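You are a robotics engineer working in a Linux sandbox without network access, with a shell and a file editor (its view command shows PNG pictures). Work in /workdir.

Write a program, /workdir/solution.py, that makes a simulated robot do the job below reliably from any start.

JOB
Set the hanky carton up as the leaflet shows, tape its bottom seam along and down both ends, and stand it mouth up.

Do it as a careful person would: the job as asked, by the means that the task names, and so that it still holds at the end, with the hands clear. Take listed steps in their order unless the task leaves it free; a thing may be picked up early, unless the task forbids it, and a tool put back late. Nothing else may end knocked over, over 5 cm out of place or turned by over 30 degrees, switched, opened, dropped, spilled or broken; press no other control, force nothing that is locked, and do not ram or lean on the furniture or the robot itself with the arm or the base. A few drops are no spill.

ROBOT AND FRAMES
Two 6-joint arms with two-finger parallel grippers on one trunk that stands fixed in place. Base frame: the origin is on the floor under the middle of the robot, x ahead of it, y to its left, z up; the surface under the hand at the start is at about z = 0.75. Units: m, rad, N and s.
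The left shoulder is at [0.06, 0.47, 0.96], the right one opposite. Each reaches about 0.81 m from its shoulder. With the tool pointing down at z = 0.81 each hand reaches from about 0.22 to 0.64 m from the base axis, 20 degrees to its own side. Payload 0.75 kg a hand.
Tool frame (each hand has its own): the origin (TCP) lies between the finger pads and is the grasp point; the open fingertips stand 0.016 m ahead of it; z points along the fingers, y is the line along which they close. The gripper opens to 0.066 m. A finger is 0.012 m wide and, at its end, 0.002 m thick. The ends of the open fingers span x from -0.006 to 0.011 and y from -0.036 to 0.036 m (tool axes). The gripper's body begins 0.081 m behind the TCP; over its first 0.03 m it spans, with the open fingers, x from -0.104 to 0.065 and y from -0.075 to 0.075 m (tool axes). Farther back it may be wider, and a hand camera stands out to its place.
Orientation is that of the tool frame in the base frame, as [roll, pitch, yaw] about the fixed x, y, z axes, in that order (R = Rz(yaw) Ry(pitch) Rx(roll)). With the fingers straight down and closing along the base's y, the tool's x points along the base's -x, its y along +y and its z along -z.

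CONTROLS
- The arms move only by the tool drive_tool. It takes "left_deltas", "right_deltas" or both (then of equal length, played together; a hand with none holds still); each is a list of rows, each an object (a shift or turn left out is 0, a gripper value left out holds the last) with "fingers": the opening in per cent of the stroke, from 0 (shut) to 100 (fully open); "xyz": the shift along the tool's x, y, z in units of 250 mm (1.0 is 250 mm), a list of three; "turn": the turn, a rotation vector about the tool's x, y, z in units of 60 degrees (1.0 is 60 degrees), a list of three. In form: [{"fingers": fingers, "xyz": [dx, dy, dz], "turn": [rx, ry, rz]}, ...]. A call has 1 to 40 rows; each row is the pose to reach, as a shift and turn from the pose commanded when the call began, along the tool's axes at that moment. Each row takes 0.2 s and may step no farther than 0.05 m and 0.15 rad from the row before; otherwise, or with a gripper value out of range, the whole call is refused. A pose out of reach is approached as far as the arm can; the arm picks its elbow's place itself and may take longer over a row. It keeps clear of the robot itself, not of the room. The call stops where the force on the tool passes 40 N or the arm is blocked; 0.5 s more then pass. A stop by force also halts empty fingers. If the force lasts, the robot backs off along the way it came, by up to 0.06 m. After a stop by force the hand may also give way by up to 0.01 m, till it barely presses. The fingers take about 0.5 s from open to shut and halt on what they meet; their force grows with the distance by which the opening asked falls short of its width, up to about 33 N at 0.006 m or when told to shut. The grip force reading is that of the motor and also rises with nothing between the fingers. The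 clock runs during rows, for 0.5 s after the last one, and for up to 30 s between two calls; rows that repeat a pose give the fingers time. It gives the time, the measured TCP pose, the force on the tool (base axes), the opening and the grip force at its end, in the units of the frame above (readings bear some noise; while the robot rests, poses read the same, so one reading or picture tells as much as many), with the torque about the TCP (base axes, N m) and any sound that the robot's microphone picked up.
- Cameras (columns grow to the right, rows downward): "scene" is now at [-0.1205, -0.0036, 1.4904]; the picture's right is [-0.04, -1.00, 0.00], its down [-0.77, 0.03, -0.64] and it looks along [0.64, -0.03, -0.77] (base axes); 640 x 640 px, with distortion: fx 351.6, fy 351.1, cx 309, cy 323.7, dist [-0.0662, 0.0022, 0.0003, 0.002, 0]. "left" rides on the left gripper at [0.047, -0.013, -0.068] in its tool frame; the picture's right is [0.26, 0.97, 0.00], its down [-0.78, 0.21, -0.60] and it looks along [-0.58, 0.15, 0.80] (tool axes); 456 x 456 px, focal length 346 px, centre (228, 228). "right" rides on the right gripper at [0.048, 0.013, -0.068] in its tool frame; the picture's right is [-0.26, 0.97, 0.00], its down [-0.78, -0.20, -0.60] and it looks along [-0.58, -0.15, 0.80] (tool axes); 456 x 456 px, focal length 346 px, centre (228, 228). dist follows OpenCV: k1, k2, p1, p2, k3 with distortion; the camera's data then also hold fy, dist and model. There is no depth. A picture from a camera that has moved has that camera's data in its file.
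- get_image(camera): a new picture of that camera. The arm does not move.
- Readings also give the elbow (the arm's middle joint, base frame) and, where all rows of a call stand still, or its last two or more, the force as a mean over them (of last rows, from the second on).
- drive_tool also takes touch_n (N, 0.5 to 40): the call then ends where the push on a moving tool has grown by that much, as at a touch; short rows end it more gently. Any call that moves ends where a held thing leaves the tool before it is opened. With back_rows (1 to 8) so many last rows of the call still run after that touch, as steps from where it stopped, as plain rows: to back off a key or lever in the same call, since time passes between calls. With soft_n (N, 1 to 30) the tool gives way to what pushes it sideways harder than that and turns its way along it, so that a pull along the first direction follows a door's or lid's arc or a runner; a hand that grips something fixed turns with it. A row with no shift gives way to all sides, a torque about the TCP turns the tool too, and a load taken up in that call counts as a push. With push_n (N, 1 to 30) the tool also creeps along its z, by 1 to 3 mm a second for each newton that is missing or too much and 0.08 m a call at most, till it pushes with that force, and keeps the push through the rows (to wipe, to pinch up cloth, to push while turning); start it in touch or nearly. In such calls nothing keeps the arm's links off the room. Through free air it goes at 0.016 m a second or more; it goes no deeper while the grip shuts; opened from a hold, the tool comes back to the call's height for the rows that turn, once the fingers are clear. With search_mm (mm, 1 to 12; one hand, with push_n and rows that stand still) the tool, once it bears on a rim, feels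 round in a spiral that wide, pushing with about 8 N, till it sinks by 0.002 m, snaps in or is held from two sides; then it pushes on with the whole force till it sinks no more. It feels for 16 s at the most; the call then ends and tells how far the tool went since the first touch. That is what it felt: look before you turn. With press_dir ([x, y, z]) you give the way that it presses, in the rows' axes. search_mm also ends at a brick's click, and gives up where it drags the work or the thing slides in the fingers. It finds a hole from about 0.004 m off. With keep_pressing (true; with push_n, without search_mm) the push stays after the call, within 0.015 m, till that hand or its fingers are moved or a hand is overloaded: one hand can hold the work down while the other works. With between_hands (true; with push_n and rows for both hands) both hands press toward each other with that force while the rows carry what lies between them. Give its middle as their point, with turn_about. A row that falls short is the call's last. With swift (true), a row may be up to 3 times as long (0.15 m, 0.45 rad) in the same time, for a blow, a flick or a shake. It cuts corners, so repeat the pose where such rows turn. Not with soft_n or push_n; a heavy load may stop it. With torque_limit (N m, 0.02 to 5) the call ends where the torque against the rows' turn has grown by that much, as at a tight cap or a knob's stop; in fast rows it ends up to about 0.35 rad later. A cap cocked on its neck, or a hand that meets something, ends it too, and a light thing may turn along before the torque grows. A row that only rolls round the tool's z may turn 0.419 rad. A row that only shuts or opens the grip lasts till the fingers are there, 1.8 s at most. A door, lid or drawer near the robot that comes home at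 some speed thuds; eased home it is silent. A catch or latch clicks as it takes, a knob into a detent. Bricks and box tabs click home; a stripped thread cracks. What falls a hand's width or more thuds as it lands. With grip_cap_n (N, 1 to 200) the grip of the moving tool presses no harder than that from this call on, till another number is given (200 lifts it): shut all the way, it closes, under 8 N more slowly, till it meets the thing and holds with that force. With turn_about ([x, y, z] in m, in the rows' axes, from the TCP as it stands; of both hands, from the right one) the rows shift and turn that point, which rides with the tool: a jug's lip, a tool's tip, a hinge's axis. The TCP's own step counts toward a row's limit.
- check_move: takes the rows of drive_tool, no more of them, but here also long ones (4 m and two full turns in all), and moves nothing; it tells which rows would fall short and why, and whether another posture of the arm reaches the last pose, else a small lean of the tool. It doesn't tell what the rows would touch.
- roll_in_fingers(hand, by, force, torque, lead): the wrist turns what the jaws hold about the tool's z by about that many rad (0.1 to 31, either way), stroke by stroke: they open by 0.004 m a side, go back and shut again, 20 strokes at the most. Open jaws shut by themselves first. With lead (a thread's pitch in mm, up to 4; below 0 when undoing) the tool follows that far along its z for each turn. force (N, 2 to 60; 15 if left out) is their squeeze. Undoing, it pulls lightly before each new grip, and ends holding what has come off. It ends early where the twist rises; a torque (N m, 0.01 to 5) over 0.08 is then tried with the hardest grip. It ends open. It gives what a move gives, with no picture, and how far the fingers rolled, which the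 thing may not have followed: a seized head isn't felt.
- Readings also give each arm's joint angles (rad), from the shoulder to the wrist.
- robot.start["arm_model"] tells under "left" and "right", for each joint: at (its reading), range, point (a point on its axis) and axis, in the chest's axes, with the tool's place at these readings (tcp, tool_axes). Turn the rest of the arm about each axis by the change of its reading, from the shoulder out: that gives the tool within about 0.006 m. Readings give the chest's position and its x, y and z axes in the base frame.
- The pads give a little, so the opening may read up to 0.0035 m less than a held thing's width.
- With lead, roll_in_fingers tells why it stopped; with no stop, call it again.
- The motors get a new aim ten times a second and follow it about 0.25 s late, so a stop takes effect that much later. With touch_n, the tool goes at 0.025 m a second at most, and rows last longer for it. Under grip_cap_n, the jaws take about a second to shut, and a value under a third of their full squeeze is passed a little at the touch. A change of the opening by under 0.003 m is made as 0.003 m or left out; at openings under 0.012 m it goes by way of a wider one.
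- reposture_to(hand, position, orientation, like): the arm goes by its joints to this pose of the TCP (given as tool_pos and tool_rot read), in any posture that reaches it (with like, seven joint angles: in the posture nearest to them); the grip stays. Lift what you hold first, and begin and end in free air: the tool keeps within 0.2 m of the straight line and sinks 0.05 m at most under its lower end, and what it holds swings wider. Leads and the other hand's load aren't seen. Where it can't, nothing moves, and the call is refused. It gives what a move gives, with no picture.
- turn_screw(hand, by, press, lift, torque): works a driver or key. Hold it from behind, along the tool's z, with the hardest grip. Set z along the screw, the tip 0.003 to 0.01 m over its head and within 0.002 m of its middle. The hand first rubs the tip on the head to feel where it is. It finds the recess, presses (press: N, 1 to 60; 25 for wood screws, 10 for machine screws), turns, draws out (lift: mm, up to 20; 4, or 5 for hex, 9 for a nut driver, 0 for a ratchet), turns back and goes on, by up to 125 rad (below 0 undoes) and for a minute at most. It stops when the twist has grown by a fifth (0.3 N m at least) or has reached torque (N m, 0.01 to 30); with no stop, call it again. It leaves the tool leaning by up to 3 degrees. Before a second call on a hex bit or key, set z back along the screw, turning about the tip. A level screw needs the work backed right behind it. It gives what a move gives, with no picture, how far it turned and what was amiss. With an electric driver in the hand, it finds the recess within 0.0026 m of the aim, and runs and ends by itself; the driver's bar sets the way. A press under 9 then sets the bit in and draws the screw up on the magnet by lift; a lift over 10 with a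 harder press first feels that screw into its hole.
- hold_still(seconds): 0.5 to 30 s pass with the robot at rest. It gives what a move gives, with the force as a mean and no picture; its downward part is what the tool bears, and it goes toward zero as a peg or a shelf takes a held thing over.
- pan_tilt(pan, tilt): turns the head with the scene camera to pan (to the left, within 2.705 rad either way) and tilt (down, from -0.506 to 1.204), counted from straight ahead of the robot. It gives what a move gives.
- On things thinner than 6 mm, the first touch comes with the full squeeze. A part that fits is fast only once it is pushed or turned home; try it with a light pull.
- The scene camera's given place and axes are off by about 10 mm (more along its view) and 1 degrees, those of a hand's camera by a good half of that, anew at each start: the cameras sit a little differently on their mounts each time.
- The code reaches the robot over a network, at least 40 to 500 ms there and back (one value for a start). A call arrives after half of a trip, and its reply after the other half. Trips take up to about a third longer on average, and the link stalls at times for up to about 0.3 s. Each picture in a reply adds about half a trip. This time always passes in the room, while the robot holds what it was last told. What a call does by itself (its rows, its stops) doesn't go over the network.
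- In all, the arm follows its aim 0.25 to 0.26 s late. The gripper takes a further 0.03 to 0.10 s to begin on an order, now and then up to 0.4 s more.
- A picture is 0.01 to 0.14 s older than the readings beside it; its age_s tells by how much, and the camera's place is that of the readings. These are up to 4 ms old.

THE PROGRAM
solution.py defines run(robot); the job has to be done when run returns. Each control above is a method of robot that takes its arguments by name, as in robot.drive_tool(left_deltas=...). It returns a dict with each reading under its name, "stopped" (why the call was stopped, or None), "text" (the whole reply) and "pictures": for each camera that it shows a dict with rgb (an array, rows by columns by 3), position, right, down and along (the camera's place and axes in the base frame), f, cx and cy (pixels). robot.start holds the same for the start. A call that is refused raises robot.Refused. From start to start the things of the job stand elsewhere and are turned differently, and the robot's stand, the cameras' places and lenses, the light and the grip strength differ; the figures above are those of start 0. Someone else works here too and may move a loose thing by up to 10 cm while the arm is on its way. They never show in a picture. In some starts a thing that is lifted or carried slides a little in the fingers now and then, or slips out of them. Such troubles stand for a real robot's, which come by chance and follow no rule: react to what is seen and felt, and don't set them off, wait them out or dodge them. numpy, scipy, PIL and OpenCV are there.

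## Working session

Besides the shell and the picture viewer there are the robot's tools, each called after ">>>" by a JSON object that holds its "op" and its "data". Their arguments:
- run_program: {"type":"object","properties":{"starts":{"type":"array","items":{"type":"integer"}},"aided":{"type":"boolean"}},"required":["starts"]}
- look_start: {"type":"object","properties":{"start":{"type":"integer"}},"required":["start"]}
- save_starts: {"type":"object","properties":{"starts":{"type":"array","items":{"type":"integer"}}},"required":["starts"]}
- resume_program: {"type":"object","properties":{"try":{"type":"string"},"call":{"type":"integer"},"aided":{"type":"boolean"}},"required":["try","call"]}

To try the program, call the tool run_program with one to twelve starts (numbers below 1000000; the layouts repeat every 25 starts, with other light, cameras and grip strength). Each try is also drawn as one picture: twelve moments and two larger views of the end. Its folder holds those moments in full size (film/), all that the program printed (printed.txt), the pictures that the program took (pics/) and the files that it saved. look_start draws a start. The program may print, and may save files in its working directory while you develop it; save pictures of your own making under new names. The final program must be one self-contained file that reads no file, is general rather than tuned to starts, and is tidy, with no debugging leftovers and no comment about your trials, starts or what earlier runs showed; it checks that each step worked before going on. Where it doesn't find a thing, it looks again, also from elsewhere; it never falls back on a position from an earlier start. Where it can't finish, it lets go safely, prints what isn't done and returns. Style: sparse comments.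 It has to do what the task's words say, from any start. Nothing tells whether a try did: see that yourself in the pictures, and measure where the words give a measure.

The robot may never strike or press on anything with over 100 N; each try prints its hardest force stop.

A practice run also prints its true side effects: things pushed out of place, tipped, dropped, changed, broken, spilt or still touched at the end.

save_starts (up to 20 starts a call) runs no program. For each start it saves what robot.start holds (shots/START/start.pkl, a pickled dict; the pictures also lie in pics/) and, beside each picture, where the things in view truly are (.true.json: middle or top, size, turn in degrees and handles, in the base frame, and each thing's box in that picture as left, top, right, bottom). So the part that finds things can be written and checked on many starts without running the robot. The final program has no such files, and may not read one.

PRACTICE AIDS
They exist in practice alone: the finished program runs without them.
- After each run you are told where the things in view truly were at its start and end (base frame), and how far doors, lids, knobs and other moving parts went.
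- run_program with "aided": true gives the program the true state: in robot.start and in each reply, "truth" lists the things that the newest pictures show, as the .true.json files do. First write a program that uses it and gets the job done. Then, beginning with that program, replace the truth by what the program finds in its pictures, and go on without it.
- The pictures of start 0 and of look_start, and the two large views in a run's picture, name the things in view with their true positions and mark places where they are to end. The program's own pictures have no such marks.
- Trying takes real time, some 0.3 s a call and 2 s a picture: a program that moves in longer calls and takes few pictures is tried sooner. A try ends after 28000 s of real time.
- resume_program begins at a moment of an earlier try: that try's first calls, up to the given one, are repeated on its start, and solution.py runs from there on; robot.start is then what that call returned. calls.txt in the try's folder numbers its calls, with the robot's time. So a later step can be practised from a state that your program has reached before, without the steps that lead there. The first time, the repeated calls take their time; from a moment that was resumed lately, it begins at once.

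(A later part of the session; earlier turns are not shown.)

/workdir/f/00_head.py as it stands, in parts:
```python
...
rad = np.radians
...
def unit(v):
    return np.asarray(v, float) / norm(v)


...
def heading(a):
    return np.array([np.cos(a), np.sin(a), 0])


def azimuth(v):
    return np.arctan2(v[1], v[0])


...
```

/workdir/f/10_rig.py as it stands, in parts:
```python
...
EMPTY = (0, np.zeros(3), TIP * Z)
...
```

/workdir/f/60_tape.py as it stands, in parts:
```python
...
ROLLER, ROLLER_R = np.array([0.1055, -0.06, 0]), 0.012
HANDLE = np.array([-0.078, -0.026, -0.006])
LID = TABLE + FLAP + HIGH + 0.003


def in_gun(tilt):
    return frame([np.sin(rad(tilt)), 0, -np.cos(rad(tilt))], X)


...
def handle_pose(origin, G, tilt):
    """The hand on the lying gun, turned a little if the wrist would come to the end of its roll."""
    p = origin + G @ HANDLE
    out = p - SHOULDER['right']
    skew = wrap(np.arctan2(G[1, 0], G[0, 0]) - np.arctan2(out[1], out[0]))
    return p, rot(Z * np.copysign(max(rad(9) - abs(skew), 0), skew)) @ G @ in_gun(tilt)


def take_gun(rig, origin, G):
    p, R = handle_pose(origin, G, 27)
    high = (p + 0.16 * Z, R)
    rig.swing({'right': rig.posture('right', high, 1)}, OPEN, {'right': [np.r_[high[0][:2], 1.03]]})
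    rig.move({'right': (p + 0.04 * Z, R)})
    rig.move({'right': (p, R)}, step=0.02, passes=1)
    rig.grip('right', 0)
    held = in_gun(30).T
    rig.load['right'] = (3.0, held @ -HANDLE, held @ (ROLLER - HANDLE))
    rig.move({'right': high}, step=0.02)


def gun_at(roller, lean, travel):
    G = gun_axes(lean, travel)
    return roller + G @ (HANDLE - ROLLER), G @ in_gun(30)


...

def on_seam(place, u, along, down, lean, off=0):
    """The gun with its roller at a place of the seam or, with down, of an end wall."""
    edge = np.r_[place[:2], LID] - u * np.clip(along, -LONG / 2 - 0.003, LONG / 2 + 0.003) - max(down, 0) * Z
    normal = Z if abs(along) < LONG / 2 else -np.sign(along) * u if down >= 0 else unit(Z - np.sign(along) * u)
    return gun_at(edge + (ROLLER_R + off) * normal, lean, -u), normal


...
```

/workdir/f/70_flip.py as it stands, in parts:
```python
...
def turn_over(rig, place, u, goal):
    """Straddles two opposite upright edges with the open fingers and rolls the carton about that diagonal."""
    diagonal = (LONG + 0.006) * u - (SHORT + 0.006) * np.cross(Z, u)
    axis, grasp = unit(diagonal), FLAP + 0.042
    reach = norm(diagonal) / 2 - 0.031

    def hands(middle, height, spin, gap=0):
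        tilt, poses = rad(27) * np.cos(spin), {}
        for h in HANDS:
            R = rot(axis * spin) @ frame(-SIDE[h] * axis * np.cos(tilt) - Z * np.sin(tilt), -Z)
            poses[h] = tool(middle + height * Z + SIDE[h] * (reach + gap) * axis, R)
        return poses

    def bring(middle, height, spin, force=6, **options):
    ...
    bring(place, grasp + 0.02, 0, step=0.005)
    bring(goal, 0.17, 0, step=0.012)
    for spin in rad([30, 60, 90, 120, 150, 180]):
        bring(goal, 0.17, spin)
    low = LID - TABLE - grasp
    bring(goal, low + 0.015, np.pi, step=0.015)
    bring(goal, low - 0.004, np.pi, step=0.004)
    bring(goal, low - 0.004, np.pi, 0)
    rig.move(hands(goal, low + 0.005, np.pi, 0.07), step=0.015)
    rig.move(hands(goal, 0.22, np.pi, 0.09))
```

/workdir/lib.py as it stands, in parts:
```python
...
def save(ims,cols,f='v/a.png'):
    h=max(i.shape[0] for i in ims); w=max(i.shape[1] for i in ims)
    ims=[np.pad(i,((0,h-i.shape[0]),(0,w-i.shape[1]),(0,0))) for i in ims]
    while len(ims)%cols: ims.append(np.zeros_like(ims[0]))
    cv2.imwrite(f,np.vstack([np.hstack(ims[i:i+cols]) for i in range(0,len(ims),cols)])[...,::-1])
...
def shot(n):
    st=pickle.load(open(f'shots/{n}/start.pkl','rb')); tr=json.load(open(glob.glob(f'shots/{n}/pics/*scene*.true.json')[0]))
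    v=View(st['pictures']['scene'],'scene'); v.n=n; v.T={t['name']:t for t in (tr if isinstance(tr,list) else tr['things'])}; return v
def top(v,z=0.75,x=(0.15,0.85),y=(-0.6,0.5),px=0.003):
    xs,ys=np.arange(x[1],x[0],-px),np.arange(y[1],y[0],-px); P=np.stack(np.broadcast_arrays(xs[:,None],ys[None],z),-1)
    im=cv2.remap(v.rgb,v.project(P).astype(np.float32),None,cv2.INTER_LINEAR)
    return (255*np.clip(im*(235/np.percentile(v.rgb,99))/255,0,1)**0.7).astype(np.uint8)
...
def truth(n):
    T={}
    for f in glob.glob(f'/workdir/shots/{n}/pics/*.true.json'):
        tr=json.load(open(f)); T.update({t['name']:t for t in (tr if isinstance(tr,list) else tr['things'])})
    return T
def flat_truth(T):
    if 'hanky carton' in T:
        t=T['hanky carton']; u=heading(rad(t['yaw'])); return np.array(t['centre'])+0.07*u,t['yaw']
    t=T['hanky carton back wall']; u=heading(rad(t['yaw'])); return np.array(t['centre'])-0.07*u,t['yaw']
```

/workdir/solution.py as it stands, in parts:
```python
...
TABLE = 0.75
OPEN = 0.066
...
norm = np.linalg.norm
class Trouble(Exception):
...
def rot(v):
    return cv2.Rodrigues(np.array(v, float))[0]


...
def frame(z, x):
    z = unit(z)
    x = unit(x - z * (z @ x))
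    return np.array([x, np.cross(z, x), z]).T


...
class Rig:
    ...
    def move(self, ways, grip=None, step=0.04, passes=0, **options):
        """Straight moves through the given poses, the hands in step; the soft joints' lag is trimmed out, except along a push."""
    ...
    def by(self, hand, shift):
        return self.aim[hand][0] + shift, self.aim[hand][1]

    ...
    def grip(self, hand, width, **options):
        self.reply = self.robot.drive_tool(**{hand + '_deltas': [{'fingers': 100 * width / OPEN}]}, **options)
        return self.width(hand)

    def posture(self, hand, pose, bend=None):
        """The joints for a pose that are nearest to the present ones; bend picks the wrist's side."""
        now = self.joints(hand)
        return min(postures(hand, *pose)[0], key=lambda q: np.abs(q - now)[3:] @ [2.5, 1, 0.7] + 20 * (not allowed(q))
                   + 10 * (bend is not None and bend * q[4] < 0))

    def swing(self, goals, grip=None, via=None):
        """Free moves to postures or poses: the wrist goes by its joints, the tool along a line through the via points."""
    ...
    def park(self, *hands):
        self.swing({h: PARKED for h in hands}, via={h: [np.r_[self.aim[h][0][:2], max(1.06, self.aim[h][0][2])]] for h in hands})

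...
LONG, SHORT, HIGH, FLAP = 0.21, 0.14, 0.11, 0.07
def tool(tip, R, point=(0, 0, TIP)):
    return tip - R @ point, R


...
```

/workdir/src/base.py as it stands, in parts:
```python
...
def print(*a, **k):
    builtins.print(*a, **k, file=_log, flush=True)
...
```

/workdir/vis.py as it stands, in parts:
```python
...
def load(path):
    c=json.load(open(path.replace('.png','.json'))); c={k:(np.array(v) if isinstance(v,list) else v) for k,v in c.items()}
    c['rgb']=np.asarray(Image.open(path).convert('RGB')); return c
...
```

```bash
cd /workdir && python3 -c "
from lib import *
for n in (2,6):
    T=truth(n)
    for k,t in T.items(): print(n,{a:b for a,b in t.items() if a not in ('box',)})
" | cut -c1-260; cat shots/6/start.pkl | head -c 0; ls runs/046_start6 runs/046_start6/film
```

```text
2 {'name': 'hanky carton back top flap', 'centre': [0.359, -0.109, 0.76], 'handles': [[0.364, -0.136, 0.76]], 'moves': 'turns', 'axis': [0.98, 0.2, 0.0], 'pivot': [0.352, -0.074, 0.76], 'now': 0.0, 'shut_open': [90.0, 0.0]}
2 {'name': 'hanky carton back bottom flap', 'centre': [0.323, 0.068, 0.76], 'handles': [[0.284, 0.088, 0.76]], 'moves': 'turns', 'axis': [-0.98, -0.2, 0.0], 'pivot': [0.33, 0.034, 0.76], 'now': 0.0, 'shut_open': [90.0, 0.0]}
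2 {'name': 'hanky carton back wall', 'centre': [0.341, -0.02, 0.76], 'moves': 'turns', 'axis': [-0.2, 0.98, 0.0], 'pivot': [0.238, -0.041, 0.758], 'now': 178.0, 'shut_open': [90.0, 0.0]}
2 {'name': 'hanky carton right wall', 'centre': [0.306, -0.027, 0.754], 'moves': 'turns', 'axis': [-0.2, 0.98, 0.0], 'pivot': [0.375, -0.013, 0.753], 'now': 2.0, 'shut_open': [90.0, 0.0]}
2 {'name': 'hanky carton front bottom flap', 'centre': [0.46, 0.096, 0.751], 'handles': [[0.488, 0.129, 0.751]], 'moves': 'turns', 'axis': [0.98, 0.2, 0.0], 'pivot': [0.467, 0.061, 0.751], 'now': 0.0, 'shut_open': [90.0, 0.0]}
2 {'name': 'hanky carton left bottom flap', 'centre': [0.495, 0.1, 0.757], 'handles': [[0.468, 0.122, 0.758]], 'moves': 'turns', 'axis': [-0.98, -0.2, 0.03], 'pivot': [0.502, 0.065, 0.757], 'now': 0.0, 'shut_open': [90.0, 0.0]}
2 {'name': 'hanky carton front top flap', 'centre': [0.496, -0.081, 0.751], 'handles': [[0.501, -0.108, 0.751]], 'moves': 'turns', 'axis': [-0.98, -0.2, 0.0], 'pivot': [0.489, -0.046, 0.751], 'now': 0.0, 'shut_open': [90.0, 0.0]}
2 {'name': 'hanky carton left top flap', 'centre': [0.53, -0.071, 0.757], 'handles': [[0.535, -0.098, 0.757]], 'moves': 'turns', 'axis': [0.98, 0.2, -0.03], 'pivot': [0.523, -0.036, 0.757], 'now': 0.0, 'shut_open': [90.0, 0.0]}
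2 {'name': 'hanky carton left wall', 'centre': [0.513, 0.014, 0.757], 'moves': 'turns', 'axis': [-0.2, 0.98, 0.0], 'pivot': [0.444, 0.0, 0.758], 'now': 2.0, 'shut_open': [90.0, 0.0]}
2 {'name': 'marker pen', 'centre': [0.555, 0.275, 0.759], 'size': [0.135, 0.02, 0.018], 'yaw': 7.0, 'tilt': 0, 'foot_top_z': [0.75, 0.768]}
2 {'name': 'new tape roll', 'centre': [0.555, 0.365, 0.774], 'size': [0.103, 0.103, 0.048], 'yaw': -90.0, 'tilt': 0, 'foot_top_z': [0.75, 0.798]}
2 {'name': 'blue tape gun', 'centre': [0.463, -0.434, 0.779], 'size': [0.307, 0.125, 0.058], 'yaw': -1.0, 'tilt': 0, 'foot_top_z': [0.75, 0.808], 'handles': [[0.369, -0.45, 0.779]]}
6 {'name': 'hanky carton', 'centre': [0.466, 0.077, 0.751], 'size': [0.21, 0.11, 0.003], 'yaw': -97.0, 'tilt': 0, 'foot_top_z': [0.75, 0.753]}
6 {'name': 'hanky carton left bottom flap', 'centre': [0.384, 0.123, 0.757], 'handles': [[0.355, 0.104, 0.758]], 'moves': 'turns', 'axis': [-0.13, -0.99, 0.03], 'pivot': [0.42, 0.119, 0.757], 'now': 0.0, 'shut_open': [90.0, 0.0]}
6 {'name': 'hanky carton back bottom flap', 'centre': [0.359, -0.05, 0.76], 'handles': [[0.328, -0.08, 0.76]], 'moves': 'turns', 'axis': [-0.13, -0.99, 0.0], 'pivot': [0.394, -0.055, 0.76], 'now': 0.0, 'shut_open': [90.0, 0.0]}
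6 {'name': 'hanky carton front bottom flap', 'centre': [0.377, 0.089, 0.751], 'handles': [[0.354, 0.126, 0.751]], 'moves': 'turns', 'axis': [0.13, 0.99, 0.0], 'pivot': [0.412, 0.084, 0.751], 'now': 0.0, 'shut_open': [90.0, 0.0]}
6 {'name': 'hanky carton left wall', 'centre': [0.471, 0.112, 0.757], 'moves': 'turns', 'axis': [-0.99, 0.13, 0.0], 'pivot': [0.462, 0.043, 0.758], 'now': 2.0, 'shut_open': [90.0, 0.0]}
6 {'name': 'hanky carton back wall', 'centre': [0.449, -0.062, 0.76], 'moves': 'turns', 'axis': [-0.99, 0.13, 0.0], 'pivot': [0.435, -0.166, 0.758], 'now': 178.0, 'shut_open': [90.0, 0.0]}
6 {'name': 'hanky carton left top flap', 'centre': [0.557, 0.101, 0.757], 'handles': [[0.584, 0.098, 0.757]], 'moves': 'turns', 'axis': [0.13, 0.99, -0.03], 'pivot': [0.522, 0.106, 0.757], 'now': 0.0, 'shut_open': [90.0, 0.0]}
6 {'name': 'hanky carton back top flap', 'centre': [0.538, -0.073, 0.76], 'handles': [[0.565, -0.076, 0.76]], 'moves': 'turns', 'axis': [0.13, 0.99, 0.0], 'pivot': [0.503, -0.069, 0.76], 'now': 0.0, 'shut_open': [90.0, 0.0]}
6 {'name': 'blue tape gun', 'centre': [0.466, -0.352, 0.779], 'size': [0.307, 0.125, 0.058], 'yaw': 8.0, 'tilt': 0, 'foot_top_z': [0.75, 0.808], 'handles': [[0.376, -0.383, 0.779]]}
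6 {'name': 'marker pen', 'centre': [0.605, 0.375, 0.759], 'size': [0.135, 0.02, 0.018], 'yaw': 7.0, 'tilt': 0, 'foot_top_z': [0.75, 0.768]}
6 {'name': 'new tape roll', 'centre': [0.605, 0.465, 0.774], 'size': [0.103, 0.103, 0.048], 'yaw': -90.0, 'tilt': 0, 'foot_top_z': [0.75, 0.798]}
runs/046_start6:
calls.txt
film
film.png
log.txt
pics
printed.txt
rec.pkl
snap.pkl
solution.py
views.pkl

runs/046_start6/film:
00_283s.png
01_297s.png
02_298s.png
03_301s.png
04_305s.png
05_307s.png
06_311s.png
07_313s.png
08_317s.png
09_320s.png
10_321s.png
11_330s.png
```

```bash
cd /workdir && python3 - <<'E'
s=open('lib.py').read()
s=s[:s.index('def flat_truth')]+'''def flat_truth(T):
    if 'hanky carton' in T:
        t=T['hanky carton']; u=heading(rad(t['yaw'])); return np.array(t['centre'])+0.07*u,t['yaw']
    t=T['hanky carton back wall']; u=np.cross(-unit(t['axis']),Z); return np.array(t['centre'])-0.07*u,np.degrees(azimuth(u))
'''
open('lib.py','w').write(s)
E
python3 -c "
from lib import *
for n in range(25):
    T=truth(n); c,y=flat_truth(T); g=T['blue tape gun']
    oth={k:t for k,t in T.items() if 'hanky' not in k and k!='blue tape gun'}
    print(n,c[:2],round(y),'gun',np.array(g['centre'][:2]),round(g['yaw']),{k[:8]:np.round(t.get('centre',t.get('top',[0,0]))[:2],2).tolist() for k,t in oth.items()})
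" | cut -c1-200; python3 -c "
from lib import *
save([top(shot(n),px=0.0035) for n in range(25)],5)"
```

```text
0 [ 0.497 -0.016] -83 gun [ 0.463 -0.285] 10 {'marker p': [0.6, 0.42]}
1 [ 0.419 -0.212] -69 gun [ 0.459 -0.516] -22 {'marker p': [0.56, 0.22], 'carton l': [0.73, -0.08], 'new tape': [0.56, 0.32]}
2 [ 0.41  -0.006] -168 gun [ 0.463 -0.434] -1 {'marker p': [0.56, 0.28], 'new tape': [0.56, 0.36]}
3 [ 0.437 -0.193] -63 gun [ 0.476 -0.474] -22 {'carton l': [0.72, -0.04], 'marker p': [0.6, 0.28]}
4 [0.409 0.075] -98 gun [ 0.439 -0.285] 0 {'carton l': [0.73, 0.04], 'marker p': [0.56, 0.42], 'new tape': [0.56, 0.52]}
5 [ 0.514 -0.106] -97 gun [ 0.517 -0.42 ] 6 {'marker p': [0.66, 0.32], 'new tape': [0.66, 0.42]}
6 [0.457 0.008] -97 gun [ 0.466 -0.352] 8 {'marker p': [0.6, 0.38], 'new tape': [0.6, 0.46]}
7 [0.388 0.034] 7 gun [ 0.383 -0.261] -14 {'carton l': [0.68, 0.1], 'marker p': [0.5, 0.38]}
8 [ 0.414 -0.004] -113 gun [ 0.462 -0.362] 7 {'marker p': [0.56, 0.38], 'new tape': [0.56, 0.46]}
9 [0.449 0.029] -69 gun [ 0.453 -0.32 ] 12 {'marker p': [0.6, 0.38], 'new tape': [0.6, 0.46], 'carton l': [0.72, 0.07]}
10 [ 0.387 -0.139] -81 gun [ 0.413 -0.455] -8 {'marker p': [0.56, 0.28], 'carton l': [0.71, -0.07], 'new tape': [0.56, 0.36]}
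11 [ 0.464 -0.054] -80 gun [ 0.413 -0.292] -13 {}
12 [ 0.444 -0.062] -86 gun [ 0.49  -0.335] 0 {}
13 [ 0.457 -0.149] -65 gun [ 0.52  -0.514] -12 {}
14 [0.501 0.022] -91 gun [ 0.542 -0.218] 4 {'marker p': [0.66, 0.42], 'new tape': [0.66, 0.52]}
15 [0.484 0.002] -2 gun [ 0.473 -0.308] 12 {}
16 [ 0.405 -0.136] -104 gun [ 0.439 -0.485] 0 {'carton l': [0.73, -0.16], 'marker p': [0.56, 0.22]}
17 [0.468 0.003] 78 gun [ 0.539 -0.448] -18 {}
18 [ 0.476 -0.167] -87 gun [ 0.544 -0.442] -14 {}
19 [ 0.426 -0.139] -74 gun [ 0.506 -0.526] 15 {'carton l': [0.76, -0.07]}
20 [ 0.422 -0.109] -118 gun [ 0.471 -0.432] -29 {'marker p': [0.6, 0.32]}
21 [ 0.403 -0.107] -98 gun [ 0.44  -0.448] -4 {'marker p': [0.56, 0.28], 'new tape': [0.56, 0.36], 'carton l': [0.7, -0.06]}
22 [0.399 0.024] -140 gun [ 0.452 -0.344] 17 {'marker p': [0.56, 0.38], 'new tape': [0.56, 0.46]}Traceback (most recent call last):
  File "<string>", line 4, in <module>
    T=truth(n); c,y=flat_truth(T); g=T['blue tape gun']
                                     ~^^^^^^^^^^^^^^^^^
KeyError: 'blue tape gun'
```

View /workdir/v/a.png

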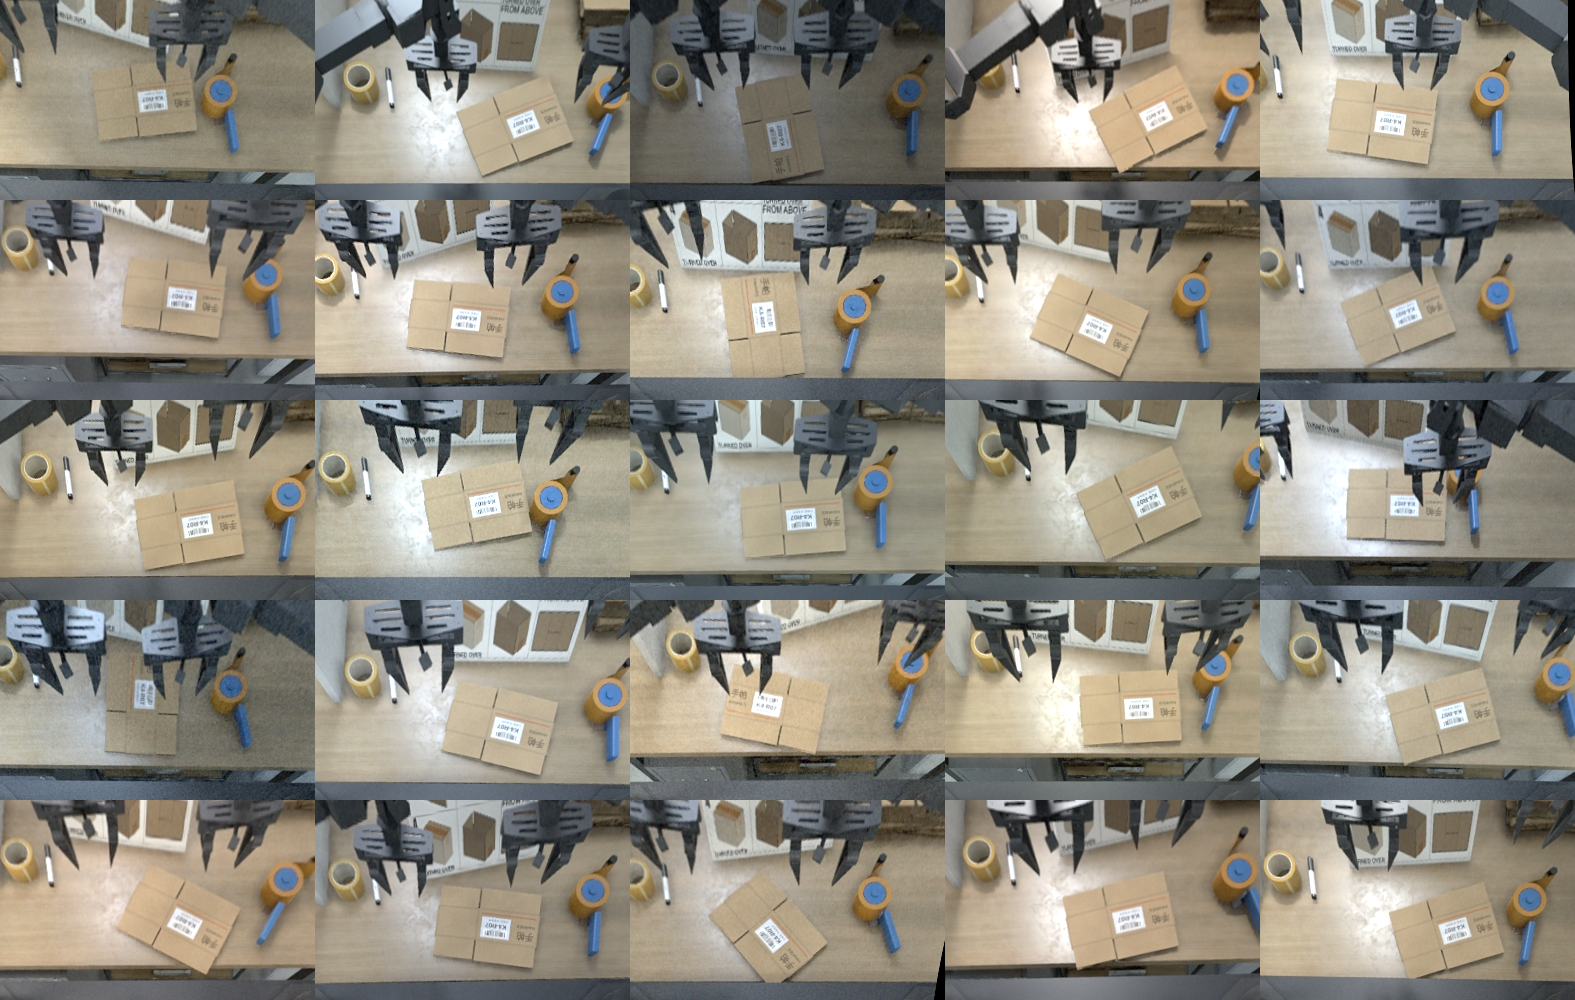

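```bash
cd /workdir && python3 - <<'E'
s=open('f/60_tape.py').read()
s=s.replace("LID = TABLE + FLAP + HIGH + 0.003\n","")
a=s.index('def take_gun'); b=s.index('def gun_at')
s=s[:a]+'''def over_gun(rig, origin, G, tilt):
    p, R = handle_pose(origin, G, tilt)
    high = (p + 0.14 * Z, R)
    rig.swing({'right': rig.posture('right', high, 1)}, via={'right': [np.r_[high[0][:2], max(1.0, rig.aim['right'][0][2])]]})


def take_gun(rig, origin, G):
    p, R = handle_pose(origin, G, 27)
    rig.move({'right': (p + 0.04 * Z, R)}, OPEN, step=0.025)
    rig.move({'right': (p, R)}, step=0.02, passes=1)
    if not 0.017 < rig.grip('right', 0) < 0.028:
        raise Trouble("the tape gun's handle was missed")
    held = in_gun(30).T
    rig.load['right'] = (3.0, held @ -HANDLE, held @ (ROLLER - HANDLE))


def lay_gun(rig, origin, G):
    p, R = handle_pose(origin, G, 30)
    rig.move({'right': (p + 0.03 * Z, R)}, step=0.02, passes=1)
    rig.move({'right': (p + 0.002 * Z, R)}, step=0.008)
    rig.load['right'] = EMPTY
    rig.grip('right', OPEN)
    rig.move({'right': (p + 0.14 * Z, R)}, step=0.02)


'''+s[b:]
a=s.index('def on_seam')
s=s[:a]+'''def hold_side(rig, place, u):
    """Moves the left hand from the seam to beside it, out of the gun's way."""
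    v = np.cross(Z, u)
    R = frame((u * np.sin(rad(25)) - v * np.cos(rad(25))) * np.cos(rad(48)) - Z * np.sin(rad(48)), -Z)
    tip = np.r_[(place - 0.015 * u + 0.03 * v)[:2], LID]
    rig.swing({'left': tool(tip + 0.04 * Z + 0.04 * v, R)}, 0, {'left': [tip + 0.09 * Z + 0.12 * v - 0.08 * u]})
    rig.move({'left': tool(tip + 0.008 * Z, R)}, step=0.015)
    rig.move({'left': tool(tip + 0.002 * Z, R)}, push={'left': -6 * Z})


def on_seam(place, u, along, down, lean, off=0):
    """The gun with its roller at a place of the seam or, with down, of an end wall."""
    edge = np.r_[place[:2], LID] - u * np.clip(along, -LONG / 2 - 0.003, LONG / 2 + 0.003) - max(down, 0) * Z
    normal = Z if abs(along) < LONG / 2 else -np.sign(along) * u if down >= 0 else unit(Z - np.sign(along) * u)
    return gun_at(edge + (ROLLER_R + off) * normal, lean, -u), normal


def raise_gun(rig, place, u):
    rig.move({'right': rig.by('right', 0.14 * Z)}, step=0.02)
    pose = on_seam(place, u, -1, 0.05, -35, 0.035)[0]
    rig.swing({'right': pose}, via={'right': [pose[0] + 0.05 * u - 0.03 * np.cross(Z, u)]})


def tape(rig, place, u):
    """Up the right end, along the seam and down the left end, where tilting the gun cuts the tape."""
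    def roll(along, down, lean, force, off=0, step=0.01, passes=0):
        pose, normal = on_seam(place, u, along, down, lean, off)
        rig.move({'right': pose}, step=step, passes=passes, push={'right': -force * normal})

    roll(-1, 0.05, -35, 0, 0.015, passes=1)
    for stop in ((-1, 0.05, -35, 3), (-1, 0, -35, 3), (-1, -1, -35, 3), (-0.1, 0, -30, 4), (0.03, 0, 0, 4)):
        roll(*stop)
    rig.move({'left': [rig.by('left', 0.02 * Z - 0.01 * u), rig.by('left', 0.05 * Z - 0.09 * u + 0.13 * np.cross(Z, u))]}, step=0.025)
    roll(0.1, 0, 45, 4)
    hold_side(rig, place, u)
    for stop in ((1, -1, 50, 0.5, 0.003), (1, 0, 52, 0, 0.008), (1, 0.015, 54, 0, 0.006)):
        roll(*stop, step=0.005)
    roll(1, 0.015, 54, 6, step=0.002)
    roll(1, 0.055, 55, 6, step=0.005)
    rig.heard.clear()
    for lean in (48, 42, 36, 30, 24):
        roll(1, 0.055, lean, 5, step=0.003)
        if 'snap' in rig.heard:
            break
    roll(1, 0.055, lean, 0, 0.03)
    rig.move({'left': rig.by('left', 0.04 * Z + 0.03 * Y)})
    rig.park('left')
    rig.move({'right': [rig.by('right', 0.07 * Z - 0.04 * Y), rig.by('right', 0.11 * Z - 0.2 * Y)]}, step=0.008)
'''
open('f/60_tape.py','w').write(s)

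s=open('f/70_flip.py').read()
s=s.replace('''    diagonal = (LONG + 0.006) * u - (SHORT + 0.006) * np.cross(Z, u)
    axis, grasp = unit(diagonal), FLAP + 0.042
    reach = norm(diagonal) / 2 - 0.031
''','''    axis, grasp, reach = rot(-Z * rad(24.5)) @ u, FLAP + 0.042, 0.1035
''')
s=s.replace('''    rig.move(hands(goal, low + 0.005, np.pi, 0.07), step=0.015)
    rig.move(hands(goal, 0.22, np.pi, 0.09))''','''    rig.move(hands(goal, low + 0.015, np.pi, 0.025), step=0.01)
    rig.move(hands(goal, low + 0.06, np.pi, 0.05), step=0.02)
    rig.move(hands(goal, 0.24, np.pi, 0.08))''')
open('f/70_flip.py','w').write(s)
E
grep -n "heard" runs/039*/log.txt | tail -5; cat runs/046_start6/log.txt | cut -c1-200 | head -30; grep -n "def main" -A40 runs/036_start6/solution.py | tail -40
```

```text
8:  !! 149 drive_tool heard: rip
17:  !! 157 drive_tool heard: snap
176 293s sw l[400 131 871] e[0 -0 2] F[-2 0 1] w66 r[448 -210 871] e[1 2 2] F[-3 1 1] w66 W=91 bB=90 fB=90 lB=90 rB=90 [372 -91 875] -48/90
179 295s m l[408 83 869] e[2 -0 0] F[-3 2 1] r[442 -164 869] e[1 1 0] F[-1 -0 0] W=91 bB=90 fB=90 lB=90 rB=90 [371 -87 875] -48/90
    span 221 box-mid [-2 -1 13] yaw -82.0
181 296s m l[404 70 870] e[-4 -2 0] F[-5 7 1] r[448 -161 870] e[9 -8 1] F[-0 -5 2] W=91 bB=90 fB=90 lB=90 rB=90 [370 -89 875] -51/90
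    span 207 box-mid [-2 -1 12] yaw -79.0
183 298s m l[406 68 870] e[-2 -4 0] F[-8 11 3] r[447 -164 871] e[8 -11 1] F[5 -8 -1] W=91 bB=90 fB=90 lB=90 rB=90 [369 -91 876] -52/90
    span 208 box-mid [-2 -1 13] yaw -80.0
185 299s m l[405 67 886] e[-3 -4 -3] F[-5 9 -4] r[443 -166 889] e[4 -13 -1] F[5 -8 -3] W=91 bB=90 fB=90 lB=90 rB=90 [366 -91 893] -53/90
    span 208 box-mid [-2 -1 13] yaw -81.0
187 301s m l[412 107 929] e[-3 -5 2] F[0 4 -3] r[455 -124 927] e[10 -11 -0] F[4 -7 -3] W=91 bB=90 fB=90 lB=90 rB=90 [377 -52 934] -51/90
    span 207 box-mid [-2 -1 13] yaw -79.0
189 303s m l[411 109 925] e[0 -3 -0] F[-1 5 -2] r[450 -124 932] e[7 -11 7] F[8 -6 -0] W=91 bB=90 fB=90 lB=90 rB=90 [377 -50 905] -55/65
    span 207 box-mid [-2 -9 12] yaw -80.0
191 305s m l[412 114 917] e[1 0 -5] F[-3 8 -2] r[444 -123 926] e[1 -8 4] F[0 -9 4] W=91 bB=90 fB=90 lB=90 rB=90 [391 -44 873] -66/41
    span 207 box-mid [-2 -15 7] yaw -82.0
193 307s m l[420 118 919] e[6 4 -1] F[-5 10 -2] r[446 -122 922] e[-0 -7 2] F[-1 -10 5] W=91 bB=90 fB=90 lB=90 rB=90 [425 -35 855] -83/28
    span 209 box-mid [-1 -18 -2] yaw -84.0
195 309s m l[424 121 921] e[7 7 -1] F[-3 10 -3] r[449 -121 920] e[-0 -8 -2] F[-4 -11 3] W=91 bB=90 fB=90 lB=90 rB=90 [460 -28 857] -98/44
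    span 213 box-mid [-2 -15 -11] yaw -85.0
197 311s m l[425 125 928] e[7 11 2] F[2 10 -5] r[449 -118 923] e[0 -6 -3] F[4 -7 -1] W=91 bB=90 fB=90 lB=90 rB=90 [488 -21 876] -106/69
    span 215 box-mid [-1 -8 -18] yaw -85.0
199 313s m l[419 123 930] e[4 11 3] F[5 8 -1] r[444 -121 921] e[-2 -8 -6] F[4 -8 -2] W=91 bB=90 fB=90 lB=90 rB=90 [499 -21 906] -109/95
    span 217 box-mid [-1 1 -18] yaw -84.0
201 315s m l[423 123 845] e[9 10 2] F[-1 12 1] r[448 -119 842] e[2 -7 -2] F[-4 -12 0] W=91 bB=90 fB=90 lB=90 rB=90 [504 -20 825] -109/96
    span 215 box-mid [-2 2 -18] yaw -85.0
203 317s m l[427 124 833] e[12 11 9] F[-4 16 9] r[450 -118 830] e[4 -6 6] F[-6 -18 10] W=91 bB=90 fB=90 lB=90 rB=90 [504 -19 806] -110/90
    span 214 box-mid [-3 -1 -18] yaw -85.0
205 318s m l[417 126 820] e[2 13 -4] F[2 6 2] r[450 -119 822] e[4 -7 -3] F[-1 -5 2] W=91 bB=90 fB=90 lB=90 rB=90 [500 -14 806] -105/90
    span 219 box-mid [-3 -2 -8] yaw -82.0
207 320s m l[402 177 835] e[-3 -5 2] F[3 -2 -4] r[453 -177 834] e[-2 5 0] F[4 3 -3] W=91 bB=90 fB=90 lB=90 rB=90 [491 -16 806] -103/90
688:def main(robot):
689-    g=Rig(robot); c,u=standing()
690-    hold_side(g,c,u); g.look('scene')
691-    roll(g,c,u,0.1,0,45,4); g.look('left')
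692-    roll(g,c,u,1,-1,52,3)
693-    roll(g,c,u,1,0,54,3); g.look('left')
694-    for d in (0.015,0.03,0.045,0.055):
695-        roll(g,c,u,1,d,55,3,step=0.005)
696-    g.look('left'); g.look('scene')
697-    gunlog(g)
698-    for lean in (48,42,36,30,24):
699-        roll(g,c,u,1,0.055,lean,3,step=0.004)
700-        if 'snap' in g.reply['text']: break
701-    g.look('left'); g.look('scene')
```

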